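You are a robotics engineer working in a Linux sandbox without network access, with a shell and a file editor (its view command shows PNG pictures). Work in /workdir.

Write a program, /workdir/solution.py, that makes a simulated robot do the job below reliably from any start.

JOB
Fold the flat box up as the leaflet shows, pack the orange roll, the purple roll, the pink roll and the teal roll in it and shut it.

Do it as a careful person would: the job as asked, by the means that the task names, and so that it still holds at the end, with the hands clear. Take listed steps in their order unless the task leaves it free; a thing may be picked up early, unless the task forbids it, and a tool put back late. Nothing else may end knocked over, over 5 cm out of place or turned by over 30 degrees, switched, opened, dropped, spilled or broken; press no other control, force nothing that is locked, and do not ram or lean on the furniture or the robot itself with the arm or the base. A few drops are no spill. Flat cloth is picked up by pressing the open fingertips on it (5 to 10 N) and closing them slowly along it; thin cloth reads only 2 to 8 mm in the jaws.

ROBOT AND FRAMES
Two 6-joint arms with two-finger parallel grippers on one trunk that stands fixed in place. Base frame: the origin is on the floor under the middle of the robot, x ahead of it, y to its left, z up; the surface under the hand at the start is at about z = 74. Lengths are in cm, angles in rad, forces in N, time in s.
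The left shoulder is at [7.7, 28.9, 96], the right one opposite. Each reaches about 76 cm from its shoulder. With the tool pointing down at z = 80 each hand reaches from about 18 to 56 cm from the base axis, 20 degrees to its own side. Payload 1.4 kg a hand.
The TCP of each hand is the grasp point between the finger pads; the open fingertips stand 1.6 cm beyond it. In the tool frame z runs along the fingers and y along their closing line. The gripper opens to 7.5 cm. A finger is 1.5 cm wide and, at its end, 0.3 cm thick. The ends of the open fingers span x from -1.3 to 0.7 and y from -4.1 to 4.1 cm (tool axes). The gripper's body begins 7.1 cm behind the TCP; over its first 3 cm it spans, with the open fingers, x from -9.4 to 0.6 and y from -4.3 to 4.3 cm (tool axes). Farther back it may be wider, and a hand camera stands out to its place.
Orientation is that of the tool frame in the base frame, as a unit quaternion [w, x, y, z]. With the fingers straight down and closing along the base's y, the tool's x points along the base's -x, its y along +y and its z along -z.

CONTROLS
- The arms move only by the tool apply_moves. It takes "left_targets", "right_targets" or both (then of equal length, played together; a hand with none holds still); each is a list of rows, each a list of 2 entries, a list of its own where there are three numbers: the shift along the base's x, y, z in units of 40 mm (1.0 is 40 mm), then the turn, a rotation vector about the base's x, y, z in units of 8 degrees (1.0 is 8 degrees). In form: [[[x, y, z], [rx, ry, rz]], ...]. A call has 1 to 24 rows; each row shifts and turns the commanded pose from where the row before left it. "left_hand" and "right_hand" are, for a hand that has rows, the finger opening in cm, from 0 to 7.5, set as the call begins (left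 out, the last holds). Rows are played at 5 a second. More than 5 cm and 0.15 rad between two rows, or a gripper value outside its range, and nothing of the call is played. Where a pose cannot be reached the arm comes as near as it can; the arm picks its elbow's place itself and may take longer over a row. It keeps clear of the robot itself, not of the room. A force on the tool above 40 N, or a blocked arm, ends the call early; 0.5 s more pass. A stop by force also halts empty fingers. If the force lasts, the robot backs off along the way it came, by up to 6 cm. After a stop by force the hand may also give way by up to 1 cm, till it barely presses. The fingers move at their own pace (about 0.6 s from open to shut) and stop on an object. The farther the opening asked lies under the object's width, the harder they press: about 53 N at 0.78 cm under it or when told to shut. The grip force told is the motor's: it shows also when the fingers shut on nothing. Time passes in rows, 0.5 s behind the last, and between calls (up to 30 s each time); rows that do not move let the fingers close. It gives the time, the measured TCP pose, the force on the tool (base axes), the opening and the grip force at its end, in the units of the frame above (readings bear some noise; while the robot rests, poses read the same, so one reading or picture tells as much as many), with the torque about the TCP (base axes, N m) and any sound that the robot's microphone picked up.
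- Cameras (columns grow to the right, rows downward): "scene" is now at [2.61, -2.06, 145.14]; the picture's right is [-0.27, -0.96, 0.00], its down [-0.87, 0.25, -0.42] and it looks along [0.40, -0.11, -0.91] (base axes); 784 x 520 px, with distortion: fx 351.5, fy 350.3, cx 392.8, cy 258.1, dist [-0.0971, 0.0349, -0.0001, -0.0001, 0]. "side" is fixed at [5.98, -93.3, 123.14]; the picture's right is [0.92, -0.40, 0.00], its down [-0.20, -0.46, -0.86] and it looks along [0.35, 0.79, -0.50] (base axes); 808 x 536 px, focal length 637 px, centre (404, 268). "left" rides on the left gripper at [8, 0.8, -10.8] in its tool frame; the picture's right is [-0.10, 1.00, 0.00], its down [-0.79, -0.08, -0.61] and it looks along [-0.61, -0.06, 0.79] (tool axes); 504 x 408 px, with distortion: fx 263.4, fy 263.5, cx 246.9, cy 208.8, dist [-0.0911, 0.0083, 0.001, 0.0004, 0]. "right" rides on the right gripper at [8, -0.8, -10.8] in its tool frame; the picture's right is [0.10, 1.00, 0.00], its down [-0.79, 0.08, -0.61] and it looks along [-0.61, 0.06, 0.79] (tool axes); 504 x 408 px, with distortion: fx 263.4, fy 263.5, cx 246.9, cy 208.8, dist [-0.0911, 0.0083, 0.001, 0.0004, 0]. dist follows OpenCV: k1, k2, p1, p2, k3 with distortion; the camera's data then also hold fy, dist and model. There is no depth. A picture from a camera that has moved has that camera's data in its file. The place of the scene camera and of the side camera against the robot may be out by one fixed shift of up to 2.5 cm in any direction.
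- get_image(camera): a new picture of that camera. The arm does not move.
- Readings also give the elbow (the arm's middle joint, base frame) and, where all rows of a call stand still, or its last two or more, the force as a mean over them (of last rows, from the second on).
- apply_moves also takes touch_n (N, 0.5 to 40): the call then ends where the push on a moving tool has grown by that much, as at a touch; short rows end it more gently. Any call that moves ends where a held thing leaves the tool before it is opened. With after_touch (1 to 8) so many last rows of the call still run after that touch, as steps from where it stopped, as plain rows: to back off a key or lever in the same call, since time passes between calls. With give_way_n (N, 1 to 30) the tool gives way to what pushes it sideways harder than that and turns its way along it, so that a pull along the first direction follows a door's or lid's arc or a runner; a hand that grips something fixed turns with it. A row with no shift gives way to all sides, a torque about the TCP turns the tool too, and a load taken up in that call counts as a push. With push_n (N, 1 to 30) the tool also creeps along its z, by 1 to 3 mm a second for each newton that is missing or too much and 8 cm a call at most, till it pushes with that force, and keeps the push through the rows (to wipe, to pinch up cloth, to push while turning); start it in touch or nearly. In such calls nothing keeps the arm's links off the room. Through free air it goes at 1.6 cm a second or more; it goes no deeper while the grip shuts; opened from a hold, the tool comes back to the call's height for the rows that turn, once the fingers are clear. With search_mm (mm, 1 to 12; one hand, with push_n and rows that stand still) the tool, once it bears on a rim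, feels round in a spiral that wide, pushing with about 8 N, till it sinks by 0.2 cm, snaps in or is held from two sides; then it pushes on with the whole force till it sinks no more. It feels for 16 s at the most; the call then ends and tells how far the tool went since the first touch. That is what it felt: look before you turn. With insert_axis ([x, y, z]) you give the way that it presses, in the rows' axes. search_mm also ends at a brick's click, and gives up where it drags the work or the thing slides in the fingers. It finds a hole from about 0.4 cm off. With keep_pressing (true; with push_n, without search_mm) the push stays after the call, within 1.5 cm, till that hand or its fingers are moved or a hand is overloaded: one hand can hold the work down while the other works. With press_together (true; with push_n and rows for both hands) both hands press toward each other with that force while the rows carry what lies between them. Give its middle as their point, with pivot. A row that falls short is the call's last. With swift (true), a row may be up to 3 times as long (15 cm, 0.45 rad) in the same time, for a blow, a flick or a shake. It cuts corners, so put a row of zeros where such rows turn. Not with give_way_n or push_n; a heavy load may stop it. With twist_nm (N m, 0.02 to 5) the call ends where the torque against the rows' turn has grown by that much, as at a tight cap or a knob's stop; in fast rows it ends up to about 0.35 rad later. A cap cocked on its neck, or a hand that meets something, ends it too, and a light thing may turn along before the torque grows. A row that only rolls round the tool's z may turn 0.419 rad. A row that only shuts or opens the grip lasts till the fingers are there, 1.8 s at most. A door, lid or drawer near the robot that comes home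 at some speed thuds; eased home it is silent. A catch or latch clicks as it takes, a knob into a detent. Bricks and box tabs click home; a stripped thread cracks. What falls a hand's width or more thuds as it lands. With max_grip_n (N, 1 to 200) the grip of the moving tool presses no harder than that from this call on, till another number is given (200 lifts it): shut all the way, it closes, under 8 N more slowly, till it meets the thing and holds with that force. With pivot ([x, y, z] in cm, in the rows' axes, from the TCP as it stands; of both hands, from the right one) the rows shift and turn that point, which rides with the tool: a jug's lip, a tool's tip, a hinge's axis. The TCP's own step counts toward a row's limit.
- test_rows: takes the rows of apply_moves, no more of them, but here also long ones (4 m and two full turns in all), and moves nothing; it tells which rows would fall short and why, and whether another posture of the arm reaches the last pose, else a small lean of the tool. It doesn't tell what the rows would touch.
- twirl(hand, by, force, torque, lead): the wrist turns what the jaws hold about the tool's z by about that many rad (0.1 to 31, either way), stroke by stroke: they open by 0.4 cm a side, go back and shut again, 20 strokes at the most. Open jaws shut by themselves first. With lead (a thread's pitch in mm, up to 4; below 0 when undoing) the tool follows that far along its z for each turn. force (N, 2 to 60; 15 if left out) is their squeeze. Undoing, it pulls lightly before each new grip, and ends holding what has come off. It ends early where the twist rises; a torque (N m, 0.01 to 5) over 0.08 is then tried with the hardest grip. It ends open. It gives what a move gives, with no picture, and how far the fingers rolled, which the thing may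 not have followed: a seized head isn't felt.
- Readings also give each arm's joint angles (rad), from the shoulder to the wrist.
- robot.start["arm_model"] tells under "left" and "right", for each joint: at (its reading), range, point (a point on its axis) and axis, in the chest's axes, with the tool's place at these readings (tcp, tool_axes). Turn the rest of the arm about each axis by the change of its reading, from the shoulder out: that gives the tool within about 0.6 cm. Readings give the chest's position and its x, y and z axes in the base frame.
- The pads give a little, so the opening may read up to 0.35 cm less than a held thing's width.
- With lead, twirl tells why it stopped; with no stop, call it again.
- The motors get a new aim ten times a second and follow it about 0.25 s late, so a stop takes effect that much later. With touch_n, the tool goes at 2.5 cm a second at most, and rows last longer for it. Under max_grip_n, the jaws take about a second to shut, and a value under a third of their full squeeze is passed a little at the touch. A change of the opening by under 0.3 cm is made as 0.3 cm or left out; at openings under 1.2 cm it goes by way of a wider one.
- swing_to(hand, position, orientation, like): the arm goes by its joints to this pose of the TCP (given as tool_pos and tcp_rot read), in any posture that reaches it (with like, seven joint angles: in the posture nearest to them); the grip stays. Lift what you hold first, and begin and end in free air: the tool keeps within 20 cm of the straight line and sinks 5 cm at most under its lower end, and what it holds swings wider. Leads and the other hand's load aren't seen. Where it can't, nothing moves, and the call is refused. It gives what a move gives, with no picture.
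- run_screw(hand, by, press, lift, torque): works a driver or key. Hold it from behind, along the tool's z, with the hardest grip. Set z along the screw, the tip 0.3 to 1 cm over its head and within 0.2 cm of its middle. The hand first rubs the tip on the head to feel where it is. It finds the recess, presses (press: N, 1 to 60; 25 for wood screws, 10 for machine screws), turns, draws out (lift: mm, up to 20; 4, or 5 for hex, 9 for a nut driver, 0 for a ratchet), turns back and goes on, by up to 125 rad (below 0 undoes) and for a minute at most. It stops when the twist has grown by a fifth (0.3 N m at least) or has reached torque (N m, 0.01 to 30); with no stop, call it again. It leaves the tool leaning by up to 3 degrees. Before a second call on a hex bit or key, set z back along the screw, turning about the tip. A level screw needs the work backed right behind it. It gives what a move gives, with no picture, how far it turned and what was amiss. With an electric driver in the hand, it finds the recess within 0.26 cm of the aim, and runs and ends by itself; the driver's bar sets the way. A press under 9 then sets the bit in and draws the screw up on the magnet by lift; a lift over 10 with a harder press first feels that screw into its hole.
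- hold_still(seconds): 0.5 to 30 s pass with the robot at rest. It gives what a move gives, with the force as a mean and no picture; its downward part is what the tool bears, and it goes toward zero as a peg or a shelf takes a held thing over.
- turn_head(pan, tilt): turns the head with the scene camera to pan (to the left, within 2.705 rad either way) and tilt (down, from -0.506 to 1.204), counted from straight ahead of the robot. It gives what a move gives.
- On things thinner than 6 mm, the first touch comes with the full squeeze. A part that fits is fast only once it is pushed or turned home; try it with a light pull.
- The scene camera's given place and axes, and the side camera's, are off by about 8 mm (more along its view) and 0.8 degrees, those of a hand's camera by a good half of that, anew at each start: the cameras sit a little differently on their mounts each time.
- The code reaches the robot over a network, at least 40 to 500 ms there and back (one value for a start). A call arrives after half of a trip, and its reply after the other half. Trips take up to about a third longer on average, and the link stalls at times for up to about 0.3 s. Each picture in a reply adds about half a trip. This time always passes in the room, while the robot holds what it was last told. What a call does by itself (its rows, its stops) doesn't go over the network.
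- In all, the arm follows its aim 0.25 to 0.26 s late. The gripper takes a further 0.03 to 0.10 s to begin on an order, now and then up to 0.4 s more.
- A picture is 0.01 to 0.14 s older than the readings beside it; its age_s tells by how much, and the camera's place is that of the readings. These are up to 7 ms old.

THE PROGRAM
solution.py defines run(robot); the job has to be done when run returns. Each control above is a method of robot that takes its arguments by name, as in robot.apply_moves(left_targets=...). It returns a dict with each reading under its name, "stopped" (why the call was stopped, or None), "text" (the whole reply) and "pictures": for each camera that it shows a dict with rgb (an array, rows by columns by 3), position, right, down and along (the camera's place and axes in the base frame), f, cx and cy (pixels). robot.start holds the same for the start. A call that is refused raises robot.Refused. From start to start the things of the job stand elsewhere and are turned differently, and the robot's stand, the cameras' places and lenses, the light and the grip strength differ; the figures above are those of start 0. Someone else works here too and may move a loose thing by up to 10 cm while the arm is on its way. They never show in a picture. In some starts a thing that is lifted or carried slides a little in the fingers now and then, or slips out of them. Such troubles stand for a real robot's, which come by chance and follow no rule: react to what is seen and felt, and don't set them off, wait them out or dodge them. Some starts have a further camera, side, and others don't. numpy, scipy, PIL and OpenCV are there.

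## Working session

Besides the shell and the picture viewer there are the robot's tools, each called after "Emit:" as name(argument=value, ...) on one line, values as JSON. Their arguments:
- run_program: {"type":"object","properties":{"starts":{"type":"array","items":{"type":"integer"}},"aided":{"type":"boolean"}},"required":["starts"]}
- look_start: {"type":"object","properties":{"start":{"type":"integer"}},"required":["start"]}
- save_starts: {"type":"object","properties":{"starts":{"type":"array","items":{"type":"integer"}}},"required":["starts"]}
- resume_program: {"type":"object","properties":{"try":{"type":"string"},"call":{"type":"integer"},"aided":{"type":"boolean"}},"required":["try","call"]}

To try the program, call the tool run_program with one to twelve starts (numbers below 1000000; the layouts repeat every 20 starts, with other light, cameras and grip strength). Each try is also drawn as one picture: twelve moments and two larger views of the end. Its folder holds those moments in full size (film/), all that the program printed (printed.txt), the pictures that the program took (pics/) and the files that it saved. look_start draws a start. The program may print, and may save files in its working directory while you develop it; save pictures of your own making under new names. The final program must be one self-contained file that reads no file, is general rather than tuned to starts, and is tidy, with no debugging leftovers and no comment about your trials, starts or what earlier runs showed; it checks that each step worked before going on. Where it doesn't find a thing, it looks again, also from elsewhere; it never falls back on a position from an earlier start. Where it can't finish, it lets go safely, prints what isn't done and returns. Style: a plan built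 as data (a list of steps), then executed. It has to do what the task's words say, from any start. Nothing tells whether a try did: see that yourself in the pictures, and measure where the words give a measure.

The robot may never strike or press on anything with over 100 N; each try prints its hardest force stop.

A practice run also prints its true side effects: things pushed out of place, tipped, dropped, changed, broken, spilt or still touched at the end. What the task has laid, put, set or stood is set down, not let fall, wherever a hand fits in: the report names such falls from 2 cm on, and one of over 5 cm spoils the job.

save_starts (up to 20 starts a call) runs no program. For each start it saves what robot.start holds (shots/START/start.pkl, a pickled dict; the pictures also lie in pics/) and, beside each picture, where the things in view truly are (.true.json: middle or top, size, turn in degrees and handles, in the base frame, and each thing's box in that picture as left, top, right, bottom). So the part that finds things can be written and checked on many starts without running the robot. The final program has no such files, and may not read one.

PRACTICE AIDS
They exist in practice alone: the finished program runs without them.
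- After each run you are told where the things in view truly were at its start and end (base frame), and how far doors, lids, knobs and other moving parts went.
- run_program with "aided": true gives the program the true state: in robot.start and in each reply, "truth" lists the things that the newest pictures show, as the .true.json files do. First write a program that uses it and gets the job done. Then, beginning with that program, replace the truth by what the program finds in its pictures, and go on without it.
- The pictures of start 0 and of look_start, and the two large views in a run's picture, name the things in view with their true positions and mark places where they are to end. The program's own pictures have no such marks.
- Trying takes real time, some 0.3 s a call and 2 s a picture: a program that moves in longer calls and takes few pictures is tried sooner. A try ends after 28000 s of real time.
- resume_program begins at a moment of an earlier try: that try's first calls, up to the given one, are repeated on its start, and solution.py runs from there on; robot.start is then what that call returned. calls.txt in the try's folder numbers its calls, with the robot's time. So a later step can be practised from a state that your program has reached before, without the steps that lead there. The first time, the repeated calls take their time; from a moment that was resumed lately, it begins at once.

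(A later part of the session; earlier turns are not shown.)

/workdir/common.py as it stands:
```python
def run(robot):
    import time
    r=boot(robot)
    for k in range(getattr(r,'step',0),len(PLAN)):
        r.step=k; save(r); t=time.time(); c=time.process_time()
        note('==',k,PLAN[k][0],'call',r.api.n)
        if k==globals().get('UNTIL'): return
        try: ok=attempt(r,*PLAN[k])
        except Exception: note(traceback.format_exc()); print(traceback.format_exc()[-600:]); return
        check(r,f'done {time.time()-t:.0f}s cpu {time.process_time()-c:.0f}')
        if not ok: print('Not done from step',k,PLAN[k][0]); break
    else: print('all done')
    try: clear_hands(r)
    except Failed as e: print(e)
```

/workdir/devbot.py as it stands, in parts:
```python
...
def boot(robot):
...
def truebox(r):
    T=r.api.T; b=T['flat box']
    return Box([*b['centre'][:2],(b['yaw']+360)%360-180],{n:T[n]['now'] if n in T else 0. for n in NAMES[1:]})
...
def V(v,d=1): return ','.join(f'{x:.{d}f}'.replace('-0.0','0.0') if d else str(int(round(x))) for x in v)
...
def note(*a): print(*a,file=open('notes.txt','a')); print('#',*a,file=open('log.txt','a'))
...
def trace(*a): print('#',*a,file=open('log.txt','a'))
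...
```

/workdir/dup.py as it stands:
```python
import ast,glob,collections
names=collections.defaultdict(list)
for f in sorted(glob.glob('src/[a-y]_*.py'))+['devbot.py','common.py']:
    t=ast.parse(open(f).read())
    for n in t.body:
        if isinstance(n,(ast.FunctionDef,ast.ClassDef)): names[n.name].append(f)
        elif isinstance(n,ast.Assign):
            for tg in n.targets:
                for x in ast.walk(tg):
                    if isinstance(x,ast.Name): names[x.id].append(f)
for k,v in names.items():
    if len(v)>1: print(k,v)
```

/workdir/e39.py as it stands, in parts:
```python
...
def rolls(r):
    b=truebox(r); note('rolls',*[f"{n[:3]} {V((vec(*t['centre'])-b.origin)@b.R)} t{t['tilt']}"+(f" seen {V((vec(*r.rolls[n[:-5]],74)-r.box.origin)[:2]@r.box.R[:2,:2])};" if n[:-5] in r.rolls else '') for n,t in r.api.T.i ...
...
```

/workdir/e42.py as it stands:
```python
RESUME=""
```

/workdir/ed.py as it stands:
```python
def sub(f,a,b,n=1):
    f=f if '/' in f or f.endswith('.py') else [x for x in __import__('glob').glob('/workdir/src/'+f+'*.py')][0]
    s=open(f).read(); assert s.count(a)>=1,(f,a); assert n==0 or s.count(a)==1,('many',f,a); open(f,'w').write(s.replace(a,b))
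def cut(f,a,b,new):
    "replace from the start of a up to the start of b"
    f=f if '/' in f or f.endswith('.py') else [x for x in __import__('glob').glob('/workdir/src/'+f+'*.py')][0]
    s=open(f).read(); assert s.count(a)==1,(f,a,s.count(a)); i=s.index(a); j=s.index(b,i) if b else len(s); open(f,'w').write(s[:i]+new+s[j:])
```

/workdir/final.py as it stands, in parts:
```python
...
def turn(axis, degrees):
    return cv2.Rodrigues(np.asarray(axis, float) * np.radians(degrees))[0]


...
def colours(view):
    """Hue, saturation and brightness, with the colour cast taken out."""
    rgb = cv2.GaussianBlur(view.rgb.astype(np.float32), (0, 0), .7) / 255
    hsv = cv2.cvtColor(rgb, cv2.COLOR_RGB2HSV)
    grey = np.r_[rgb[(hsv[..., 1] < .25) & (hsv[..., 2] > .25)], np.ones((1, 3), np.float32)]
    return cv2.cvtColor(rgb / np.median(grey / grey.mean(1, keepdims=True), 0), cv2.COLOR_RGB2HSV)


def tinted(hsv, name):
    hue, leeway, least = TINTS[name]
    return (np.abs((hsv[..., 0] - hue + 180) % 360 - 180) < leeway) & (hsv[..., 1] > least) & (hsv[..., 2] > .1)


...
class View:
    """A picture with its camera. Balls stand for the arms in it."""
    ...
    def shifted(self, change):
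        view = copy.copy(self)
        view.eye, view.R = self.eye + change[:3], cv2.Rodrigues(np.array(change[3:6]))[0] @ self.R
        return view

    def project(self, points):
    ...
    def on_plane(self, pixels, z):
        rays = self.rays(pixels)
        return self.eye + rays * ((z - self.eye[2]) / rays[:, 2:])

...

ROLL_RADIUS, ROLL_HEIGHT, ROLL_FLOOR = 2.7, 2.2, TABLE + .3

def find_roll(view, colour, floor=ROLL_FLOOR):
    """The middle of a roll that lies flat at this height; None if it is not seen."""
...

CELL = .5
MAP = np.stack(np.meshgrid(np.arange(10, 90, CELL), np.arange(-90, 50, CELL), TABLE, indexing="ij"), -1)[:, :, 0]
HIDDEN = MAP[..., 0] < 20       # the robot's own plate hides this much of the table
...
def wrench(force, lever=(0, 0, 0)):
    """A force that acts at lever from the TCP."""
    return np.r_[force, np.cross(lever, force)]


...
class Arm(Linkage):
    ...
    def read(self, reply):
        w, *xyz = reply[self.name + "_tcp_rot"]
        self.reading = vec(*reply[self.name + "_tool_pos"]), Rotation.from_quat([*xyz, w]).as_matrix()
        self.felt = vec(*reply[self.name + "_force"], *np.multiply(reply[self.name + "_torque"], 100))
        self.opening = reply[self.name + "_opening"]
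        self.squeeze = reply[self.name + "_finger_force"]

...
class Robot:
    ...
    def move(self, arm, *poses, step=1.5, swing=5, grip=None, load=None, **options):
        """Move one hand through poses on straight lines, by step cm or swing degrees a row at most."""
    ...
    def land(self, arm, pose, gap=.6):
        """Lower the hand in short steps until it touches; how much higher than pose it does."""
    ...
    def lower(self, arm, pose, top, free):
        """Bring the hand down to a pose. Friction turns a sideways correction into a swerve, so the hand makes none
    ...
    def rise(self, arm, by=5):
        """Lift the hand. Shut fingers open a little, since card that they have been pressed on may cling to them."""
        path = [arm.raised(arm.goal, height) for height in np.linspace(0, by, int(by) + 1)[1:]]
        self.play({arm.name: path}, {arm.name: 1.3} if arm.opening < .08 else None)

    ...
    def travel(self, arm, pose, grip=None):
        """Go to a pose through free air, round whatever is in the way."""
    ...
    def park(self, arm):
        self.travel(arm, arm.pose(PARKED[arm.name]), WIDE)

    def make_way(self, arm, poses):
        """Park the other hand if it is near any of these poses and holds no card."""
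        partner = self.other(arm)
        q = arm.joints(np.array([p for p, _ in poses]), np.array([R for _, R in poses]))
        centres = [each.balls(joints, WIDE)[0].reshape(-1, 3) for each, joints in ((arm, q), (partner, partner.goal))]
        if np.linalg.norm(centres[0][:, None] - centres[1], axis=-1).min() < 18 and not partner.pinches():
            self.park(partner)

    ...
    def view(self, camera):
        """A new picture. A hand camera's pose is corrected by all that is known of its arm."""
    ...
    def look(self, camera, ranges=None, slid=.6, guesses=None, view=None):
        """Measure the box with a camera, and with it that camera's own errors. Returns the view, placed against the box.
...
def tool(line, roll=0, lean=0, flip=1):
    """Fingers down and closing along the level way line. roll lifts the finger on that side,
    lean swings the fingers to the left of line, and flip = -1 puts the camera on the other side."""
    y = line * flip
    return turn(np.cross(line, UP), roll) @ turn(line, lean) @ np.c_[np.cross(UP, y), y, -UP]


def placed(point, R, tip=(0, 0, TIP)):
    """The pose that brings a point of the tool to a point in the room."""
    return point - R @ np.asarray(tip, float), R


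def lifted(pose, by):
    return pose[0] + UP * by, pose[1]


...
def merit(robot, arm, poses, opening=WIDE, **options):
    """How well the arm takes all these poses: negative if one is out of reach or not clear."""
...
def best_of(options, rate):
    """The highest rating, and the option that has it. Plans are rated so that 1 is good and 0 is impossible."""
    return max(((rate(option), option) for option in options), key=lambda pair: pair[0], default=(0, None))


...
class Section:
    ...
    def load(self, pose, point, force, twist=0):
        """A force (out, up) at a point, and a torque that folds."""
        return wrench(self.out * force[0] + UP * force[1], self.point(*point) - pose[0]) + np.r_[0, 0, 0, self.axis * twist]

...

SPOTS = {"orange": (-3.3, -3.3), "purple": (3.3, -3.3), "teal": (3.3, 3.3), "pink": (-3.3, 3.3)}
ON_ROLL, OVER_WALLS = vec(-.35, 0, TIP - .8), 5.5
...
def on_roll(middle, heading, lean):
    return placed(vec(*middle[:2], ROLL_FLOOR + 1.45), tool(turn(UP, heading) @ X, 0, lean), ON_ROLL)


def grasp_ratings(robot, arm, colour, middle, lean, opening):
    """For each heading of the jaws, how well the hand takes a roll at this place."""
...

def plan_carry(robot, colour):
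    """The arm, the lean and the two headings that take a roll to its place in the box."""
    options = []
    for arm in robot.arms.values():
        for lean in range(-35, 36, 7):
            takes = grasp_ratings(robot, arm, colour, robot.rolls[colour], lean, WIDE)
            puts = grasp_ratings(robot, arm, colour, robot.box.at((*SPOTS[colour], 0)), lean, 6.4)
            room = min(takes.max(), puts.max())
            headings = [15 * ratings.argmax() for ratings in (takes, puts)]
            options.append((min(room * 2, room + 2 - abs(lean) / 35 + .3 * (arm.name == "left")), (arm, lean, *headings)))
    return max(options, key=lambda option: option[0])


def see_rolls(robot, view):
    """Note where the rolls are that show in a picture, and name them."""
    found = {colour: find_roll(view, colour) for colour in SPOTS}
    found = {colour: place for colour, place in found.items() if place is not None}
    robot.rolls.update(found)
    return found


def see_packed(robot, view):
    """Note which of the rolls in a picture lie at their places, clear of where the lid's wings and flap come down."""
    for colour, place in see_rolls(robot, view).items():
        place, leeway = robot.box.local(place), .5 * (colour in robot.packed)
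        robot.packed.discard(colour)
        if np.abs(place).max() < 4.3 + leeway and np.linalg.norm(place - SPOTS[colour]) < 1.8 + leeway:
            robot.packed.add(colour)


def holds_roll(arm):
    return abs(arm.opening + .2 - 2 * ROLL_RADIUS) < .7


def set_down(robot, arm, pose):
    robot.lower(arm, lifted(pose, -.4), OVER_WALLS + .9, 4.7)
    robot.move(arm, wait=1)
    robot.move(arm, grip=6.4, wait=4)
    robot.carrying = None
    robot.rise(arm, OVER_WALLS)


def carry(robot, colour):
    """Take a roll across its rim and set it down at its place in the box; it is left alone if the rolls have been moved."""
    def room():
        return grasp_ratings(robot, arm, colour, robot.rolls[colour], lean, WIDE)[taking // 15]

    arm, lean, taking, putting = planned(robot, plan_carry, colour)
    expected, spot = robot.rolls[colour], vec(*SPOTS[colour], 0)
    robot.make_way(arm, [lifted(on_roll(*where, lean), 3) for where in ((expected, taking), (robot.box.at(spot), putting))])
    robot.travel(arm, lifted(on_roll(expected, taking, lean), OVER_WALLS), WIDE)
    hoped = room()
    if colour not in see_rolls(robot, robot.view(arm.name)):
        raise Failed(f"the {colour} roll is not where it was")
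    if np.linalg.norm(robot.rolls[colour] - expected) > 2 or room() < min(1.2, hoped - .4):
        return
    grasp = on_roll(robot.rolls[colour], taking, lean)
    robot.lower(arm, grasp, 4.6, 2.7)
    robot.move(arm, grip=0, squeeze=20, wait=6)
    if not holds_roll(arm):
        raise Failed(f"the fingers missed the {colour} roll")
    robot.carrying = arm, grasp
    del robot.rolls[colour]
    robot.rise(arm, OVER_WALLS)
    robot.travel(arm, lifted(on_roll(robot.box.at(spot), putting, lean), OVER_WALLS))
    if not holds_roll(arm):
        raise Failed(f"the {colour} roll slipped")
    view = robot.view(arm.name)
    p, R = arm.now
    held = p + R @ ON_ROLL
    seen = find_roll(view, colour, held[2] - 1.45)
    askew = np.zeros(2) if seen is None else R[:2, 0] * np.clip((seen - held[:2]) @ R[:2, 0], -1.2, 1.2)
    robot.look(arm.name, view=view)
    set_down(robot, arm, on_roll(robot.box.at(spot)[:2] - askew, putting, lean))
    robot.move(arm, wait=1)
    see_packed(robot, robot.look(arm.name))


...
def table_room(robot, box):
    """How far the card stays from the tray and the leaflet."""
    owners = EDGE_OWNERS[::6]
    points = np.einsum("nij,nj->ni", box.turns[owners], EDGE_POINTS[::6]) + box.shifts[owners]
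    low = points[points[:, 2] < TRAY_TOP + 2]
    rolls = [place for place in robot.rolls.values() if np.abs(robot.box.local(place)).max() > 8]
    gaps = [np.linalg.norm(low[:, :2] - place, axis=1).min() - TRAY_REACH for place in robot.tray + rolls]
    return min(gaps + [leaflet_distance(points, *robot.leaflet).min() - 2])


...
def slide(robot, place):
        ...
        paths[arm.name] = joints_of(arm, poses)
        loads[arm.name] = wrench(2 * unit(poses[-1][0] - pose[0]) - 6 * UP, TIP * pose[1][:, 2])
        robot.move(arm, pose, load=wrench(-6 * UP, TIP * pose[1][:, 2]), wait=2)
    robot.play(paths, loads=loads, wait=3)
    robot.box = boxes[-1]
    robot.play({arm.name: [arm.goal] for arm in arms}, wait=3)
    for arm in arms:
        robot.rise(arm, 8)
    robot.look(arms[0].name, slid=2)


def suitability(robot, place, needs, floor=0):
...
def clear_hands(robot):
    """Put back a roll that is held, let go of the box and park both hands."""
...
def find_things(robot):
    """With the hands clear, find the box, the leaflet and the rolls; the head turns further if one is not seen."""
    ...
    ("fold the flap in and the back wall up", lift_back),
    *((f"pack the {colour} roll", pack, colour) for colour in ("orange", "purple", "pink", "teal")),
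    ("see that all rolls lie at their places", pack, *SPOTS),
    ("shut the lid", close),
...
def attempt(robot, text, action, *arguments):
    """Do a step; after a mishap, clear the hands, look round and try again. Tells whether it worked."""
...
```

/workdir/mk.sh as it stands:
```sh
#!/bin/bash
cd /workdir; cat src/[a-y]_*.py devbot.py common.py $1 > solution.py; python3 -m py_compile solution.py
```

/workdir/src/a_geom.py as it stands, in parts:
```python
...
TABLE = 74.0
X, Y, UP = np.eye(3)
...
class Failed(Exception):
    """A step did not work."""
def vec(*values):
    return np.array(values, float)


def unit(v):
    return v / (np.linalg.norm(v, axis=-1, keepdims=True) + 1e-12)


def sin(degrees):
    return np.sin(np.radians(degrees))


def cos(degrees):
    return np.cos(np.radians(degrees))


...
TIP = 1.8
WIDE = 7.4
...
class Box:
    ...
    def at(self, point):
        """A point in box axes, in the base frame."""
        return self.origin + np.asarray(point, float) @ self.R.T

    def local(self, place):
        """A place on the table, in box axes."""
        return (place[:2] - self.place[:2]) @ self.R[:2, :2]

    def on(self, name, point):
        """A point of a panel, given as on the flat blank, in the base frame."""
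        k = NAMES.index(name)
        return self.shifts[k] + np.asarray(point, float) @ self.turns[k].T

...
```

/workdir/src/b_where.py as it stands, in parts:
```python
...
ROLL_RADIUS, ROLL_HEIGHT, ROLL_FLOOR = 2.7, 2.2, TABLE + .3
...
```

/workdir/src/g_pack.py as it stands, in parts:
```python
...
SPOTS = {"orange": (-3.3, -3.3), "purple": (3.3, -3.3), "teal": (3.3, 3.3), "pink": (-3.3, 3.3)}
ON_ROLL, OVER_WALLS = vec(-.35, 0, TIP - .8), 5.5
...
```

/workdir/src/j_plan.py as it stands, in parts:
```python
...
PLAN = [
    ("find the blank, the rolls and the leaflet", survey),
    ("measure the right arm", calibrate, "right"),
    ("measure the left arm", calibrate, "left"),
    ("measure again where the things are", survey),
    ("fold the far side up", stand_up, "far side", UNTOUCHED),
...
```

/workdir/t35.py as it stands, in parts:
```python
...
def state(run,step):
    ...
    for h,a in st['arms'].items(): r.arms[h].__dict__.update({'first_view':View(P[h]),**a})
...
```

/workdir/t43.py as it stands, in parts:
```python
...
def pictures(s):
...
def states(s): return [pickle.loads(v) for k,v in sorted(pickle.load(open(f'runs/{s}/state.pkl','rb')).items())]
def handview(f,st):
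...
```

View /workdir/v/m.png

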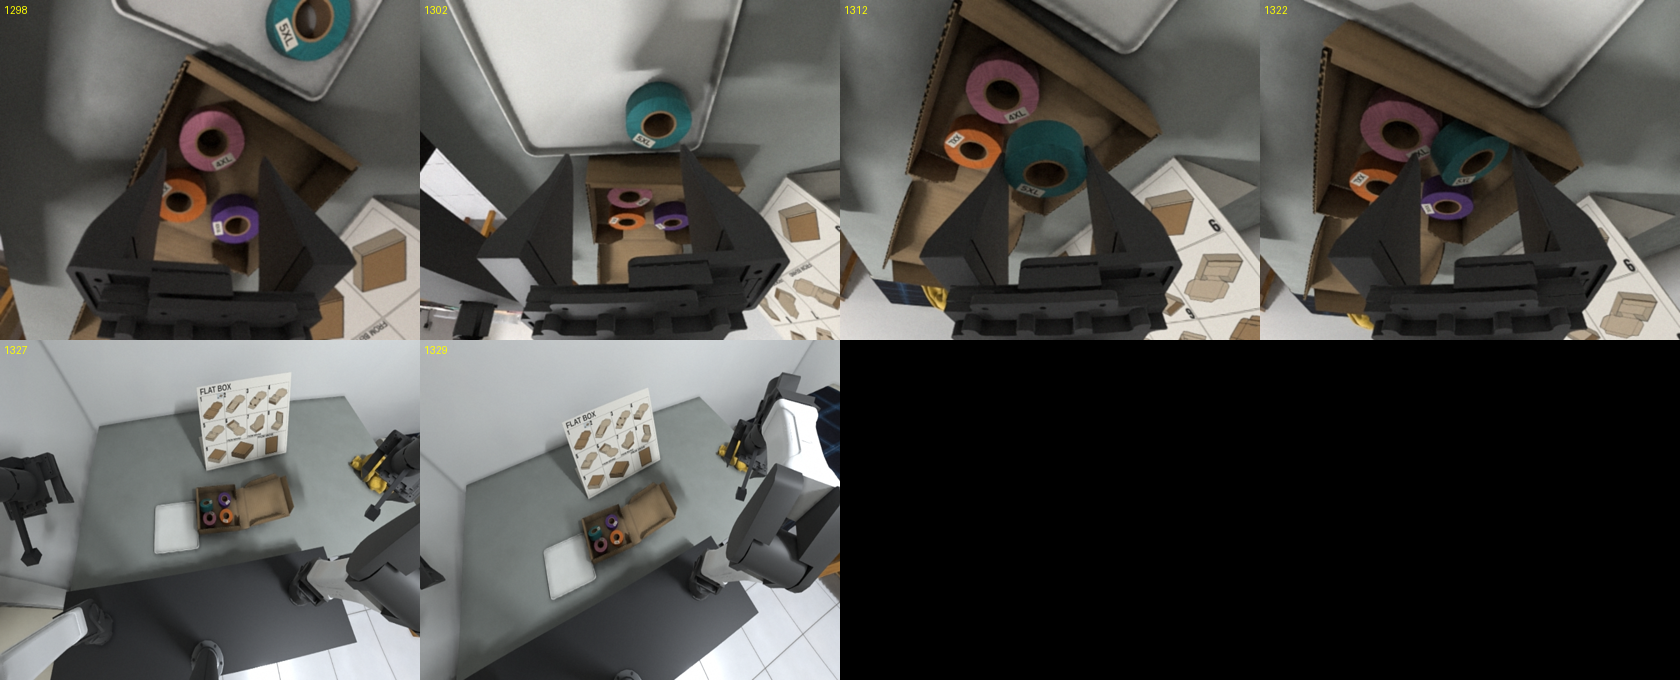

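```bash
cd /workdir; export OMP_NUM_THREADS=1 OPENBLAS_NUM_THREADS=1; cp -r src old/src_ctx26; cat ed.py; cat t42.py | head -20; python3 - <<'E'
from ed import *
sub('b_where','''CELL = .5
''','''# Ways a roll may rest: how far it is tipped, and on what height.
RESTS = [(0, 0, 0), (0, 0, ROLL_HEIGHT)] + [(tilt, heading, 0) for tilt in (25, 45, 90) for heading in range(0, 360 // (1 + tilt // 90), 15)]


def roll_pose(view, colour):
    """The middle and the axis of a roll that may also stand, lean or lie on others; None if it is not seen."""
    mask = tinted(colours(view), colour).astype(np.uint8)
    count, labels, stats, _ = cv2.connectedComponentsWithStats(cv2.morphologyEx(mask, cv2.MORPH_CLOSE, np.ones((3, 3))))
    circle = np.array([turn(UP, angle) @ X for angle in range(0, 360, 15)])
    best = .55, None
    for i in 1 + np.argsort(-stats[1:, 4])[:3]:
        blob = (labels == i) & (mask > 0)
        moments = cv2.moments(cv2.convexHull(np.argwhere(labels == i)[:, ::-1].astype(np.int32)))
        for tilt, heading, floor in RESTS if moments["m00"] > 60 else ():
            R = turn(UP, heading) @ turn(Y, tilt)
            height = ROLL_FLOOR + floor + ROLL_RADIUS * sin(tilt) + ROLL_HEIGHT / 2 * cos(tilt)
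            middle = view.on_plane(vec(moments["m10"], moments["m01"]) / moments["m00"], height)[0]
            ring, face = circle @ R.T, R[:, 2] * ROLL_HEIGHT / 2 * np.sign(R[:, 2] @ (view.eye - middle))
            body, core = (np.int32(16 * view.project(middle + points)) for points in
                          (np.vstack([ROLL_RADIUS * ring + face, ROLL_RADIUS * ring - face]), ROLL_CORE * ring + face))
            drawn = cv2.fillConvexPoly(np.zeros_like(mask), cv2.convexHull(body), 1, shift=4)
            drawn = cv2.fillConvexPoly(drawn, core, 0, shift=4) > 0
            if 10 < middle[0] < 80 and abs(middle[1]) < 80:
                overlap = np.count_nonzero(drawn & blob) / np.count_nonzero(drawn | blob) + .03 * (tilt == floor == 0)
                best = max(best, (overlap, (middle, R[:, 2])), key=lambda pair: pair[0])
    trace("pose", best)
    return best[1]


CELL = .5
''')
sub('b_where','ROLL_RADIUS, ROLL_HEIGHT, ROLL_FLOOR = 2.7, 2.2, TABLE + .3','ROLL_RADIUS, ROLL_CORE, ROLL_HEIGHT, ROLL_FLOOR = 2.7, 1.3, 2.2, TABLE + .3')
E
./mk.sh e42.py
```

```text
def sub(f,a,b,n=1):
    f=f if '/' in f or f.endswith('.py') else [x for x in __import__('glob').glob('/workdir/src/'+f+'*.py')][0]
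    s=open(f).read(); assert s.count(a)>=1,(f,a); assert n==0 or s.count(a)==1,('many',f,a); open(f,'w').write(s.replace(a,b))
def cut(f,a,b,new):
    "replace from the start of a up to the start of b"
    f=f if '/' in f or f.endswith('.py') else [x for x in __import__('glob').glob('/workdir/src/'+f+'*.py')][0]
    s=open(f).read(); assert s.count(a)==1,(f,a,s.count(a)); i=s.index(a); j=s.index(b,i) if b else len(s); open(f,'w').write(s[:i]+new+s[j:])
import pickle,json,glob,re,sys,cv2,numpy as np
src=''.join(open(f).read() for f in sorted(glob.glob('src/[a-y]_*.py')))
exec(src); note=trace=lambda *a:None
np.set_printoptions(precision=2,suppress=True,linewidth=200)
def pic(f):
    d=json.load(open(f[:-4]+'.json')); d['rgb']=cv2.imread(f)[:,:,::-1].copy(); return d
def score_at(view,colour,floor):
    m=find_roll(view,colour,floor)
    if m is None: return 0,None
    mask=cv2.GaussianBlur(tinted(colours(view),colour).astype(np.float32),(0,0),1)
    ring=np.array([turn(UP,a)@X for a in range(0,360,8)]); middle=vec(*m,floor)
    rim=ROLL_RADIUS*ring+ROLL_HEIGHT*UP*(ring@(view.eye-middle)<ROLL_RADIUS)[:,None]
    i,o=(sample(mask,view.project((middle+rim+k*.1*ring)[None])) for k in(-1,1))
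    return (i-o).mean(),m
if __name__=='__main__':
  for s in sys.argv[1:]:
    H=pickle.load(open(f'runs/{s}/state.pkl','rb')); H=[pickle.loads(v) for k,v in sorted(H.items())]
    fs=sorted(glob.glob(f'runs/{s}/pics/*.png'),key=lambda f:int(re.findall(r'(\d+)_\w+\.png',f)[0]))
    calls=[l.split() for l in open(f'runs/{s}/calls.txt')]
    tpic={json.load(open(f[:-4]+'.json')).get('time_s',None):f for f in fs[-3:]}
```

```bash
cd /workdir; export OMP_NUM_THREADS=1 OPENBLAS_NUM_THREADS=1; cat > t47.py <<'E'
from t43 import *
import t42,time
B={}
t42.trace=lambda *a:B.update(b=a[1])
def show(view,colour):
    t=time.time(); r=roll_pose(view,colour); f=find_roll(view,colour)
    if r is None: return 'none'+('' if f is None else '/F')
    return f'{np.degrees(np.arccos(r[1][2])):.0f}'+(f'@{np.degrees(np.arctan2(r[1][1],r[1][0])):.0f}' if r[1][2]<.99 else '')+('^' if r[1][2]>.99 and r[0][2]>76.5 else '')+f':{100*B["b"][0]:.0f}'+('/N' if f is None else '' if np.linalg.norm(f-r[0][:2])<.5 else '/d%.1f'%np.linalg.norm(f-r[0][:2]))
if __name__=='__main__':
  for s in sys.argv[1:]:
    P,S=pictures(s),states(s); log=open(f'runs/{s}/log.txt').read().split('\n'); out=[]
    for i,l in enumerate(log):
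        if l.startswith('# pack'):
            colour=l.split()[2]; n=next(int(x.split()[0]) for x in log[i:] if x[0]!='#'); n=min(k for k in P if k>n); st=[x for x in S if x['n']<n][-1]
            view,arm=handview(P[n],st); o=show(view,colour)
            later=[k for k in P if k>n][1:2]
            if later and 'scene' not in P[later[0]]: o+='>'+show(handview(P[later[0]],st)[0],colour)
            out.append(colour[:2]+o)
    print(s,*out)
E
time python3 t47.py $(cd runs; ls -d 116_* 114_start7[24] 112_start3[15])
```

```text
112_start31 or0:77>none/F pu0:77>0:77 pu0:77>0:70 pi0:78>none/F te0:77
112_start35 or0:73>none/F pu0:74>0:76 pi0:83>0:77 te0:79>none
114_start72 or0:82>0:82 pu90@75:76/d1.0
114_start74 or0:78>none/F pu0:77>0:75 pi0:75>0:72 te0:79
116_start80 or0:75>0:79 pu0:77>0:76 pi0:76>none/F te0:78>0:63
116_start84 or0:64>0:75 pu0:79>0:66 pi0:76>0:67 te0:79>none/F
116_start86 or0:79>0:79 pu0:75>0:72 pi0:78>none pi0:76>0:79 te0:79>25@105:62/d1.5 te25@45:77/d1.3 te45@60:77/N>45@60:74/N te45@60:74/N>45@60:75/N te45@60:75/N>45@60:74/N te45@60:74/N>45@60:73/N te45@60:73/N>45@60:74/N te45@60:74/N>45@60:74/N te45@60:74/N
116_start87 or0:67>0:74 pu0:77>0:76 pi0:78>0:58/d0.5 te0:77>0:71
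116_start89 or0:67>0:75 pu0:71>0:71 pi0:76>0:65 te0:77>0:63
116_start90 or0:69>none/F pu0:77>0:72 pi0:77>0:65 te0:75>0:65/d0.6 te0:56>0:61 te0:63>none/F te0:61>none
116_start91 or0:76>0:80 pu0:76>0:77 pi0:79>none te0:77>0:78
116_start92 or0:79>none/F pu0:76>0:75 pi0:76>0:63 te0:77>0:78 te0:78>0:73
116_start93 or0:75>0:80 pu0:76>0:77 pi0:77>0:56 te0:77>0:78
116_start94 or0:77>0:80 pu0:76>0:72 pi0:75>0:61 te0:79>0:73
116_start98 or0:67>0:75 pu0:75>0:73 pi0:77>0:65 te0:75>none/F te0:73>0:63
116_start99 or0:79>none/F pu0:77>0:77 pi0:76>none pi0:76>0:62 te0:78>none te0:77>0:75
real	0m15.134s
user	0m13.156s
sys	0m1.900s
```

```bash
cd /workdir; export OMP_NUM_THREADS=1 OPENBLAS_NUM_THREADS=1; cat > t48.py <<'E'
from t47 import *
for s in ['112_start31','112_start35','114_start72','114_start74','116_start86']:
    P=pictures(s); st=states(s)[-1]
    for k in [k for k in P if 'scene' in P[k]][-4:]:
        v=View(pic(P[k])).shifted(st['rest']['scene_error']); print(s,k,*(c[:2]+show(v,c) for c in SPOTS))
s='116_start86'; P=pictures(s); st=states(s)[-1]
for k in (1238,1240,1251,1253,1255,1263): print(k,*(c[:2]+show(handview(P[k],st)[0],c) for c in SPOTS))
E
time python3 t48.py
```

```text
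112_start31 1280 ornone/F pu25@150:61 te90@60:71/N pi25@150:73
112_start31 1282 ornone/F pu25@165:59 te90@60:72/N pi25@165:74
112_start31 1284 ornone/F pu25@150:59 te90@60:73/N pi25@150:74
112_start31 1286 ornone/F pu25@150:60 te90@45:71/N pi25@165:75
112_start35 1377 or45@180:80/d0.8 pu25@165:61/d0.6 te45@-15:68/N pi45@-30:66/d1.3
112_start35 1379 or45@180:82/d0.8 pu25@165:63/d0.5 te45@-15:68/N pi45@-15:64/d1.2
112_start35 1381 or45@180:79/d0.8 pu25@165:63/d0.5 te45@-15:68/N pi0:66
112_start35 1383 or45@180:78/d0.8 pu25@165:66/d0.6 te45@-30:63/N pi0:64
114_start72 1215 or25@-30:75/d0.6 pu90@75:77/N te0:68 pi0:81
114_start72 1217 or25@-30:76/d0.6 pu90@75:76/N te0:68 pi25@-165:82/d0.7
114_start72 1219 or25@-15:76/d0.6 pu90@75:75/N te0:65 pi25@-165:79/d0.6
114_start72 1221 or25@-45:74/d0.6 pu90@75:76/N te0:67 pi25@-165:81/d0.6
114_start74 1232 or45@180:78/d0.9 pu25@165:62/d0.5 te90@45:75/N pi25@165:69
114_start74 1234 or45@120:57/d1.2 pu25@165:62/d0.5 te90@45:77/N pi25@165:73
114_start74 1236 ornone/F pu25@150:62 te90@45:77/N pi25@165:67
114_start74 1238 or45@-165:74/d0.9 pu25@165:65/d0.5 te90@45:78/N pi25@165:70
116_start86 1276 ornone/F punone/F te25@45:72/d0.9 pi25@165:69
116_start86 1284 or45@150:78/d0.9 punone/F te25@45:70/d0.9 pi25@165:71
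116_start86 1292 ornone/F punone/F te25@45:71/d0.9 pi25@165:68
116_start86 1300 ornone/F punone/F te25@45:71/d0.9 pi25@165:68
1238 ornone/F punone te25@105:62/d1.5 pi0:73
1240 ornone/F punone/F te25@75:74/d0.9 pi0:75
1251 ornone/F punone/F te25@75:74/d0.8 pi0:76
1253 ornone/F pu0:63 te25@45:77/d1.3 pinone/F
1255 or0:81 pu0:65/d0.6 te45@60:77/N pi0:80
1263 or25@90:59/d1.7 pu0:61/d0.5 te45@60:74/N pi0:81
real	0m12.932s
user	0m11.669s
sys	0m1.521s
```

```bash
cd /workdir; export OMP_NUM_THREADS=1 OPENBLAS_NUM_THREADS=1; python3 - <<'E'
from ed import *
sub('b_where','''    best = .55, None
    for i in 1 + np.argsort(-stats[1:, 4])[:3]:''','''    best = .64, None
    for i in 1 + np.argsort(-stats[1:, 4])[:3]:''')
sub('b_where','count, labels, stats, _ = cv2','_, labels, stats, _ = cv2')
sub('b_where','# Ways a roll may rest: how far it is tipped, and on what height.','# Ways a roll may rest: how far and which way it is tipped, and the height of what it rests on.')
cut('g_pack','def holds_roll','def set_down','''def in_box(box, place):
    return np.abs(box.local(place)).max() < 7.5


def lies_badly(robot, view, colour):
    """Whether a hand's picture shows a roll standing, leaning or lying on others; its place is then noted."""
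    middle, axis = roll_pose(view, colour) or (None, UP)
    if middle is None or axis[2] > .99 and middle[2] < ROLL_FLOOR + ROLL_HEIGHT:
        return False
    robot.rolls[colour] = middle[:2]
    robot.packed.discard(colour)
    return True


def inspect(robot, arm, colour):
    robot.move(arm, wait=1)
    view = robot.look(arm.name)
    see_packed(robot, view)
    lies_badly(robot, view, colour)


def holds_roll(arm):
    return abs(arm.opening + .2 - 2 * ROLL_RADIUS) < .7


''')
sub('g_pack','''    if colour not in see_rolls(robot, robot.view(arm.name)):
        raise Failed(f"the {colour} roll is not where it was")
''','''    view = robot.view(arm.name)
    if lies_badly(robot, view, colour):
        return nudge(robot, colour)
    if colour not in see_rolls(robot, view):
        raise Failed(f"the {colour} roll is not where it was")
''')
sub('g_pack','''    robot.move(arm, wait=1)
    see_packed(robot, robot.look(arm.name))
''','''    inspect(robot, arm, colour)
''')
sub('g_pack','def carry(robot, colour):','''def plan_nudge(robot, colour):
    """The arm, and its pose over a roll, from which the fingertips get to the roll and can draw it to any side."""
    top = vec(*robot.rolls[colour], ROLL_FLOOR + ROLL_HEIGHT)
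    goal = robot.box.at((*SPOTS[colour], ROLL_HEIGHT)) if in_box(robot.box, top) else top

    def rate(option):
        arm, lean, pose = option
        low = merit(robot, arm, [placed(point, pose[1]) for point in (top, goal)], 0, touching=["rolls"], other=False)
        return min(low, merit(robot, arm, [pose], touching=(), other=False) + 1, 1.5) * (1 - abs(lean + 20) / 120)

    return best_of([(arm, lean, placed(top + 5 * UP, tool(turn(UP, heading) @ X, 0, lean)))
                    for arm in robot.arms.values() for lean in (-20, -35, 0, 20) for heading in range(0, 360, 20)], rate)


def nudge(robot, colour):
    """Draw a roll by its middle with the shut fingertips: over if it stands, off what it leans on, to its place in the box."""
    rating, (arm, lean, above) = plan_nudge(robot, colour)
    note("nudge", colour, arm.name, lean, rating)
    if rating <= 0:
        raise Failed(f"no hand gets at the {colour} roll")
    robot.make_way(arm, [above])
    robot.travel(arm, above, WIDE)
    view = robot.view(arm.name)
    if lies_badly(robot, view, colour):
        middle, axis = roll_pose(view, colour)
    elif colour in see_rolls(robot, view):
        middle, axis = vec(*robot.rolls[colour], ROLL_FLOOR + ROLL_HEIGHT / 2), UP
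    else:
        raise Failed(f"the {colour} roll is not where it was")
    inside, stands = in_box(robot.box, middle), axis[2] < .1
    way = ((robot.box.at((*SPOTS[colour], 0)) if inside else vec(*np.mean(robot.tray, 0), 0)) - middle) * vec(1, 1, 0)
    if stands or not inside:
        way = 3.5 * unit(way if axis[2] > .99 else axis * vec(1, 1, 0) * (np.sign(axis @ way) if stands else 1))
    trace("way", middle, axis, way)
    pose = placed(middle + (ROLL_RADIUS * UP if stands else ROLL_HEIGHT / 2 * axis), above[1])
    robot.move(arm, grip=0, wait=3)
    robot.lower(arm, lifted(pose, 1), 2.2, .3)
    pose = lifted(arm.pose(arm.goal), -1)
    pose = lifted(pose, robot.land(arm, pose, 1))
    pose = pose[0] + way + .3 * unit(way), pose[1]
    robot.move(arm, pose, step=.4, load=wrench(-2 * UP, TIP * pose[1][:, 2]), wait=2)
    robot.move(arm, lifted(pose, 5), step=.7)
    robot.move(arm, grip=WIDE, wait=3)
    inspect(robot, arm, colour)


def carry(robot, colour):''')
sub('j_plan','''        see_packed(robot, view)
        robot.leaflet''','''        see_packed(robot, view)
        for colour in SPOTS.keys() - robot.rolls.keys():
            lies_badly(robot, view, colour)
        robot.leaflet''')
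sub('g_pack',"""Whether a hand's picture shows""","""Whether a picture shows""")
sub('j_plan','''                carry(robot, colour)
''','''                (nudge if in_box(robot.box, robot.rolls[colour]) else carry)(robot, colour)
''')
sub('j_plan','''    *((f"pack the {colour} roll", pack, colour) for colour in ("orange", "purple", "pink", "teal")),
''','''    *((f"pack the {colour} roll", pack, *list(SPOTS)[:k + 1]) for k, colour in enumerate(SPOTS)),
''')
sub('g_pack','''"teal": (3.3, 3.3), "pink": (-3.3, 3.3)}''','''"pink": (-3.3, 3.3), "teal": (3.3, 3.3)}''')
sub('i_slide','''    robot.look(arms[0].name, slid=2)
''','''    robot.look(arms[0].name, slid=2)
    robot.rolls.update({colour: robot.box.at((*before.local(place), 0))[:2] for colour, place in robot.rolls.items() if in_box(before, place)})
''')
sub('i_slide','if np.abs(robot.box.local(place)).max() > 8]','if not in_box(robot.box, place)]')
E
grep -n "def unit" -A3 src/a_geom.py; grep -n "SPOTS" src/*.py | cut -c1-160; python3 build.py; python3 dup.py
```

```text
25:def unit(v):
26-    return v / (np.linalg.norm(v, axis=-1, keepdims=True) + 1e-12)
27-
28-
src/g_pack.py:5:SPOTS = {"orange": (-3.3, -3.3), "purple": (3.3, -3.3), "pink": (-3.3, 3.3), "teal": (3.3, 3.3)}
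src/g_pack.py:36:            puts = grasp_ratings(robot, arm, colour, robot.box.at((*SPOTS[colour], 0)), lean, 6.4)
src/g_pack.py:45:    found = {colour: find_roll(view, colour) for colour in SPOTS}
src/g_pack.py:56:        if np.abs(place).max() < 4.3 + leeway and np.linalg.norm(place - SPOTS[colour]) < 1.8 + leeway:
src/g_pack.py:96:    goal = robot.box.at((*SPOTS[colour], ROLL_HEIGHT)) if in_box(robot.box, top) else top
src/g_pack.py:123:    way = ((robot.box.at((*SPOTS[colour], 0)) if inside else vec(*np.mean(robot.tray, 0), 0)) - middle) * vec(1, 1, 0)
src/g_pack.py:146:    expected, spot = robot.rolls[colour], vec(*SPOTS[colour], 0)
src/j_plan.py:63:        for colour in SPOTS.keys() - robot.rolls.keys():
src/j_plan.py:66:        missing = [f"the {colour} roll" for colour in SPOTS if colour not in robot.rolls] + ["the leaflet"] * (not robot.leaflet)
src/j_plan.py:218:    return [(angles, plan_lid)] + [(angles, plan_carry, colour) for colour in SPOTS if colour not in robot.packed]
src/j_plan.py:274:    *((f"pack the {colour} roll", pack, *list(SPOTS)[:k + 1]) for k, colour in enumerate(SPOTS)),
src/j_plan.py:275:    ("see that all rolls lie at their places", pack, *SPOTS),
undefined set()
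unused local nudge lean
2631 lines; longest 144
Robot ['src/c_robot.py', 'devbot.py']
```

```bash
cd /workdir; export OMP_NUM_THREADS=1 OPENBLAS_NUM_THREADS=1; python3 - <<'E'
from ed import *
sub('g_pack','''    rating, (arm, lean, above) = plan_nudge(robot, colour)
    note("nudge", colour, arm.name, lean, rating)''','''    rating, (arm, _, above) = plan_nudge(robot, colour)
    note("nudge", colour, arm.name, _, rating)''')
E
cat > e51.py <<'E'
RESUME=""
def truth(r,c):
    t=np.array(r.api.T[c+' roll']['centre']); b=truebox(r); return f'{c[:2]}({V(b.local(t))},{t[2]-74:.1f})'
def stand(r,colour):
    best=0,None
    for arm in r.arms.values():
        for a,b in ((40,-42),(-42,40),(30,-52),(-52,30)):
            g=np.minimum(grasp_ratings(r,arm,colour,r.rolls[colour],a,WIDE),grasp_ratings(r,arm,colour,r.rolls[colour],b,WIDE)+1)
            if g.max()>best[0]: best=g.max(),(arm,a,b,15*g.argmax())
    arm,a,b,h=best[1]; r.make_way(arm,[on_roll(r.rolls[colour],h,a)])
    r.travel(arm,lifted(on_roll(r.rolls[colour],h,a),OVER_WALLS),WIDE); see_rolls(r,r.view(arm.name)); m=r.rolls[colour]
    r.lower(arm,on_roll(m,h,a),4.6,2.7); r.move(arm,grip=0,squeeze=20,wait=6); r.rise(arm,5)
    r.move(arm,lifted(on_roll(m,h,b),5),swing=4); r.move(arm,lifted(on_roll(m,h,b),1.7),step=.5,wait=2); r.move(arm,grip=WIDE,wait=4); r.rise(arm,7)
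    r.view(arm.name); print('stood',truth(r,colour)); r.park(arm)
_nudge=nudge
def nudge(r,c):
    t=truth(r,c); b=truebox(r).place; tr=np.array(r.api.T.get('tray',{'centre':[0,0,0]})['centre'])
    try: _nudge(r,c)
    finally: print('nudge',t,'>',truth(r,c),c in r.packed,'box',V(truebox(r).place-b),'tray',V(np.array(r.api.T.get('tray',{'centre':[0,0,0]})['centre'])-tr))
def wrong(r,c,spot):
    keep=SPOTS[c]; SPOTS[c]=spot; held=dict(r.rolls); gr=grasp_ratings
    def g(robot,arm,colour,middle,lean,opening):
        t=copy.copy(robot); t.rolls={k:v for k,v in robot.rolls.items() if k not in robot.packed}; return gr(t,arm,colour,middle,lean,opening)
    globals()['grasp_ratings']=g
    try:
        for _ in range(3):
            if c in r.rolls and not in_box(r.box,r.rolls[c]): carry(r,c)
    except Failed as e: print(e)
    finally: SPOTS[c]=keep; globals()['grasp_ratings']=gr
    r.packed.discard(c)
def run(robot):
    r=boot(robot)
    for k in range(4): attempt(r,*PLAN[k])
    v=int(abs(r.box.place[0])*997)%3
    try: stand(r,'teal')
    except Exception as e: print('stand',repr(e)); clear_hands(r)
    attempt(r,*PLAN[15])
    wrong(r,'purple',((.8,-3.3),(.2,-2),(-.5,-4.5))[v]); attempt(r,*PLAN[16])
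    wrong(r,'pink',((-3.3,5.6),(-5.5,3.5),(-1,4.5))[v]); attempt(r,*PLAN[17])
    attempt(r,*PLAN[18]); attempt(r,*PLAN[19])
    find_things(r); print(*(truth(r,c) for c in SPOTS))
E
./mk.sh e51.py; python3 -c "
import pickle
H=pickle.load(open('runs/116_start86/state.pkl','rb')); st=pickle.loads(H[max(H)]); print([k for k in st['T'] if 'tray' in k or 'roll' in k])"; cat mock.py | head -40
```

```text
['orange roll', 'purple roll', 'pink roll', 'teal roll', 'label roll tray']
"""Dry run without physics or pictures. usage: mock.py start [call]"""
import sys,pickle,json,glob,os,copy,types,numpy as np,cv2
from scipy.spatial.transform import Rotation as Rt
G={'__name__':'sol'}; exec(compile(open('/workdir/solution.py').read(),'solution.py','exec'),G)
def frames():
    f=sys._getframe()
    while f: yield f; f=f.f_back
def inside(n): return next((f for f in frames() if f.f_code.co_name==n),None)
LEAF={0:(60.5,-21,-6),1:(64.5,-30.5,14),2:(60,-29.5,14),3:(67.5,-12,10),4:(59,-20,0),5:(52.5,-15,14),6:(58.5,-25.5,2),7:(55,-24.5,-2),8:(60,-30,4),9:(64,-18,8)}
class Refused(Exception): pass
class Mock:
    Refused=Refused
    def __init__(s,i):
        s.start=st=pickle.load(open(f'/workdir/shots/{i}/start.pkl','rb')); s.T=T={}
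        for f in glob.glob(f'/workdir/shots/{i}/pics/*.true.json'):
            for t in json.load(open(f))['things']: T[t['name']]=t
        st['truth']=[]; s.o={k:copy.deepcopy(v) for k,v in st.items() if k not in('pictures','truth','arm_model')}; s.o['text']=''
        s.rolls={n[:-5]:np.array(t['centre'][:2]) for n,t in T.items() if n.endswith(' roll')}
    def reply(s):
        r=G.get('CUR'); f=inside('land'); s.o['heard']='click, click' if inside('press_home') else None
        for h,a in r.arms.items():
            p,R=a.pose(a.aim); s.o[h+'_tool_pos']=list(p); s.o[h+'_tcp_rot']=list(np.roll(Rt.from_matrix(R).as_quat(),1)); s.o[h+"_force"]=[0,0,8 if f and f.f_locals.get('height',1)<.1 else 0]; s.o[h+'_torque']=[0,0,0]
        s.o['time_s']+=1; s.o['stopped']=None; return dict(s.o)
    def apply_moves(s,**k):
        for h in('left','right'):
            if h+'_hand' in k: assert h+'_targets' in k; s.o[h+'_opening']=k[h+'_hand'] or (5.2 if inside('carry') and not inside('slide') else .9 if inside('roll_front') and not inside('brace') else .2)
            f=inside('fold')
            if f and h+'_targets' in k and 'opening' in f.f_locals and not inside('lift_thumb'): s.o[h+'_opening']=f.f_locals['opening']-f.f_locals['squash']; s.o[h+'_finger_force']=5
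            assert len(k.get(h+'_targets',[]))<=24 and np.isfinite(np.array(k.get(h+'_targets',[0]))).all()
        f=inside('set_down')
        if f and inside('carry'): s.rolls[inside('carry').f_locals['colour']]=(f.f_locals['pose'][0]+f.f_locals['pose'][1]@G['ON_ROLL'])[:2]
        return s.reply()
    def swing_to(s,**k): return s.reply()
    hold_still=turn_head=swing_to
i=int(sys.argv[1]); m=Mock(i); tb=m.T['flat box']; rng=np.random.default_rng(int(os.environ.get('SEED',0)))
def look(r,camera,ranges=None,slid=.6,guesses=None,view=None):
    r.box=r.box or G['Box']((*tb['centre'][:2],(tb['yaw']+360)%360-180))
    if inside('stand_up') and ranges and inside('stand_up').f_locals['name'].endswith('side'): r.box=r.box.folded({n:min(r.box.angles[n],82) for n in ranges})
    if camera!='scene' and not inside('calibrate'): r.box=G['Box'](r.box.place+rng.normal(0,1,3)*[.1,.1,.4]*(5 if inside('slide') else 1),r.box.angles)
G['Robot'].look=look; G['Robot'].view=lambda r,c:None; G['find_box']=lambda v,k:True; G['find_roll']=lambda v,c,*a:None if a else m.rolls[c]
```

```bash
cd /workdir; sed -i "s/T.get('tray',/T.get('label roll tray',/g" e51.py; ./mk.sh e51.py; sed -n '40,60p' mock.py
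```

```text
G['Robot'].look=look; G['Robot'].view=lambda r,c:None; G['find_box']=lambda v,k:True; G['find_roll']=lambda v,c,*a:None if a else m.rolls[c]
TR=np.mean(list(m.rolls.values()),0); L=LEAF.get(i,(TR[0]+20,TR[1]-33,5)); G['find_leaflet']=lambda v:(np.array([*L[:2],74.]),-G['turn'](G['UP'],L[2])@G['X'])
os.makedirs(f'/tmp/mock{i}',exist_ok=True); os.chdir(f'/tmp/mock{i}'); G['MOCK']=True; [os.remove(f) for f in glob.glob('*.txt')]
if len(sys.argv)>2:
    H=pickle.load(open(glob.glob(f'/workdir/runs/{G["RESUME"]}*/state.pkl')[0],'rb')); t=[t for t,v in H.items() if pickle.loads(v)['n']==int(sys.argv[2])][0]
    m.start['time_s']=m.o['time_s']=t
G['run'](m)
```

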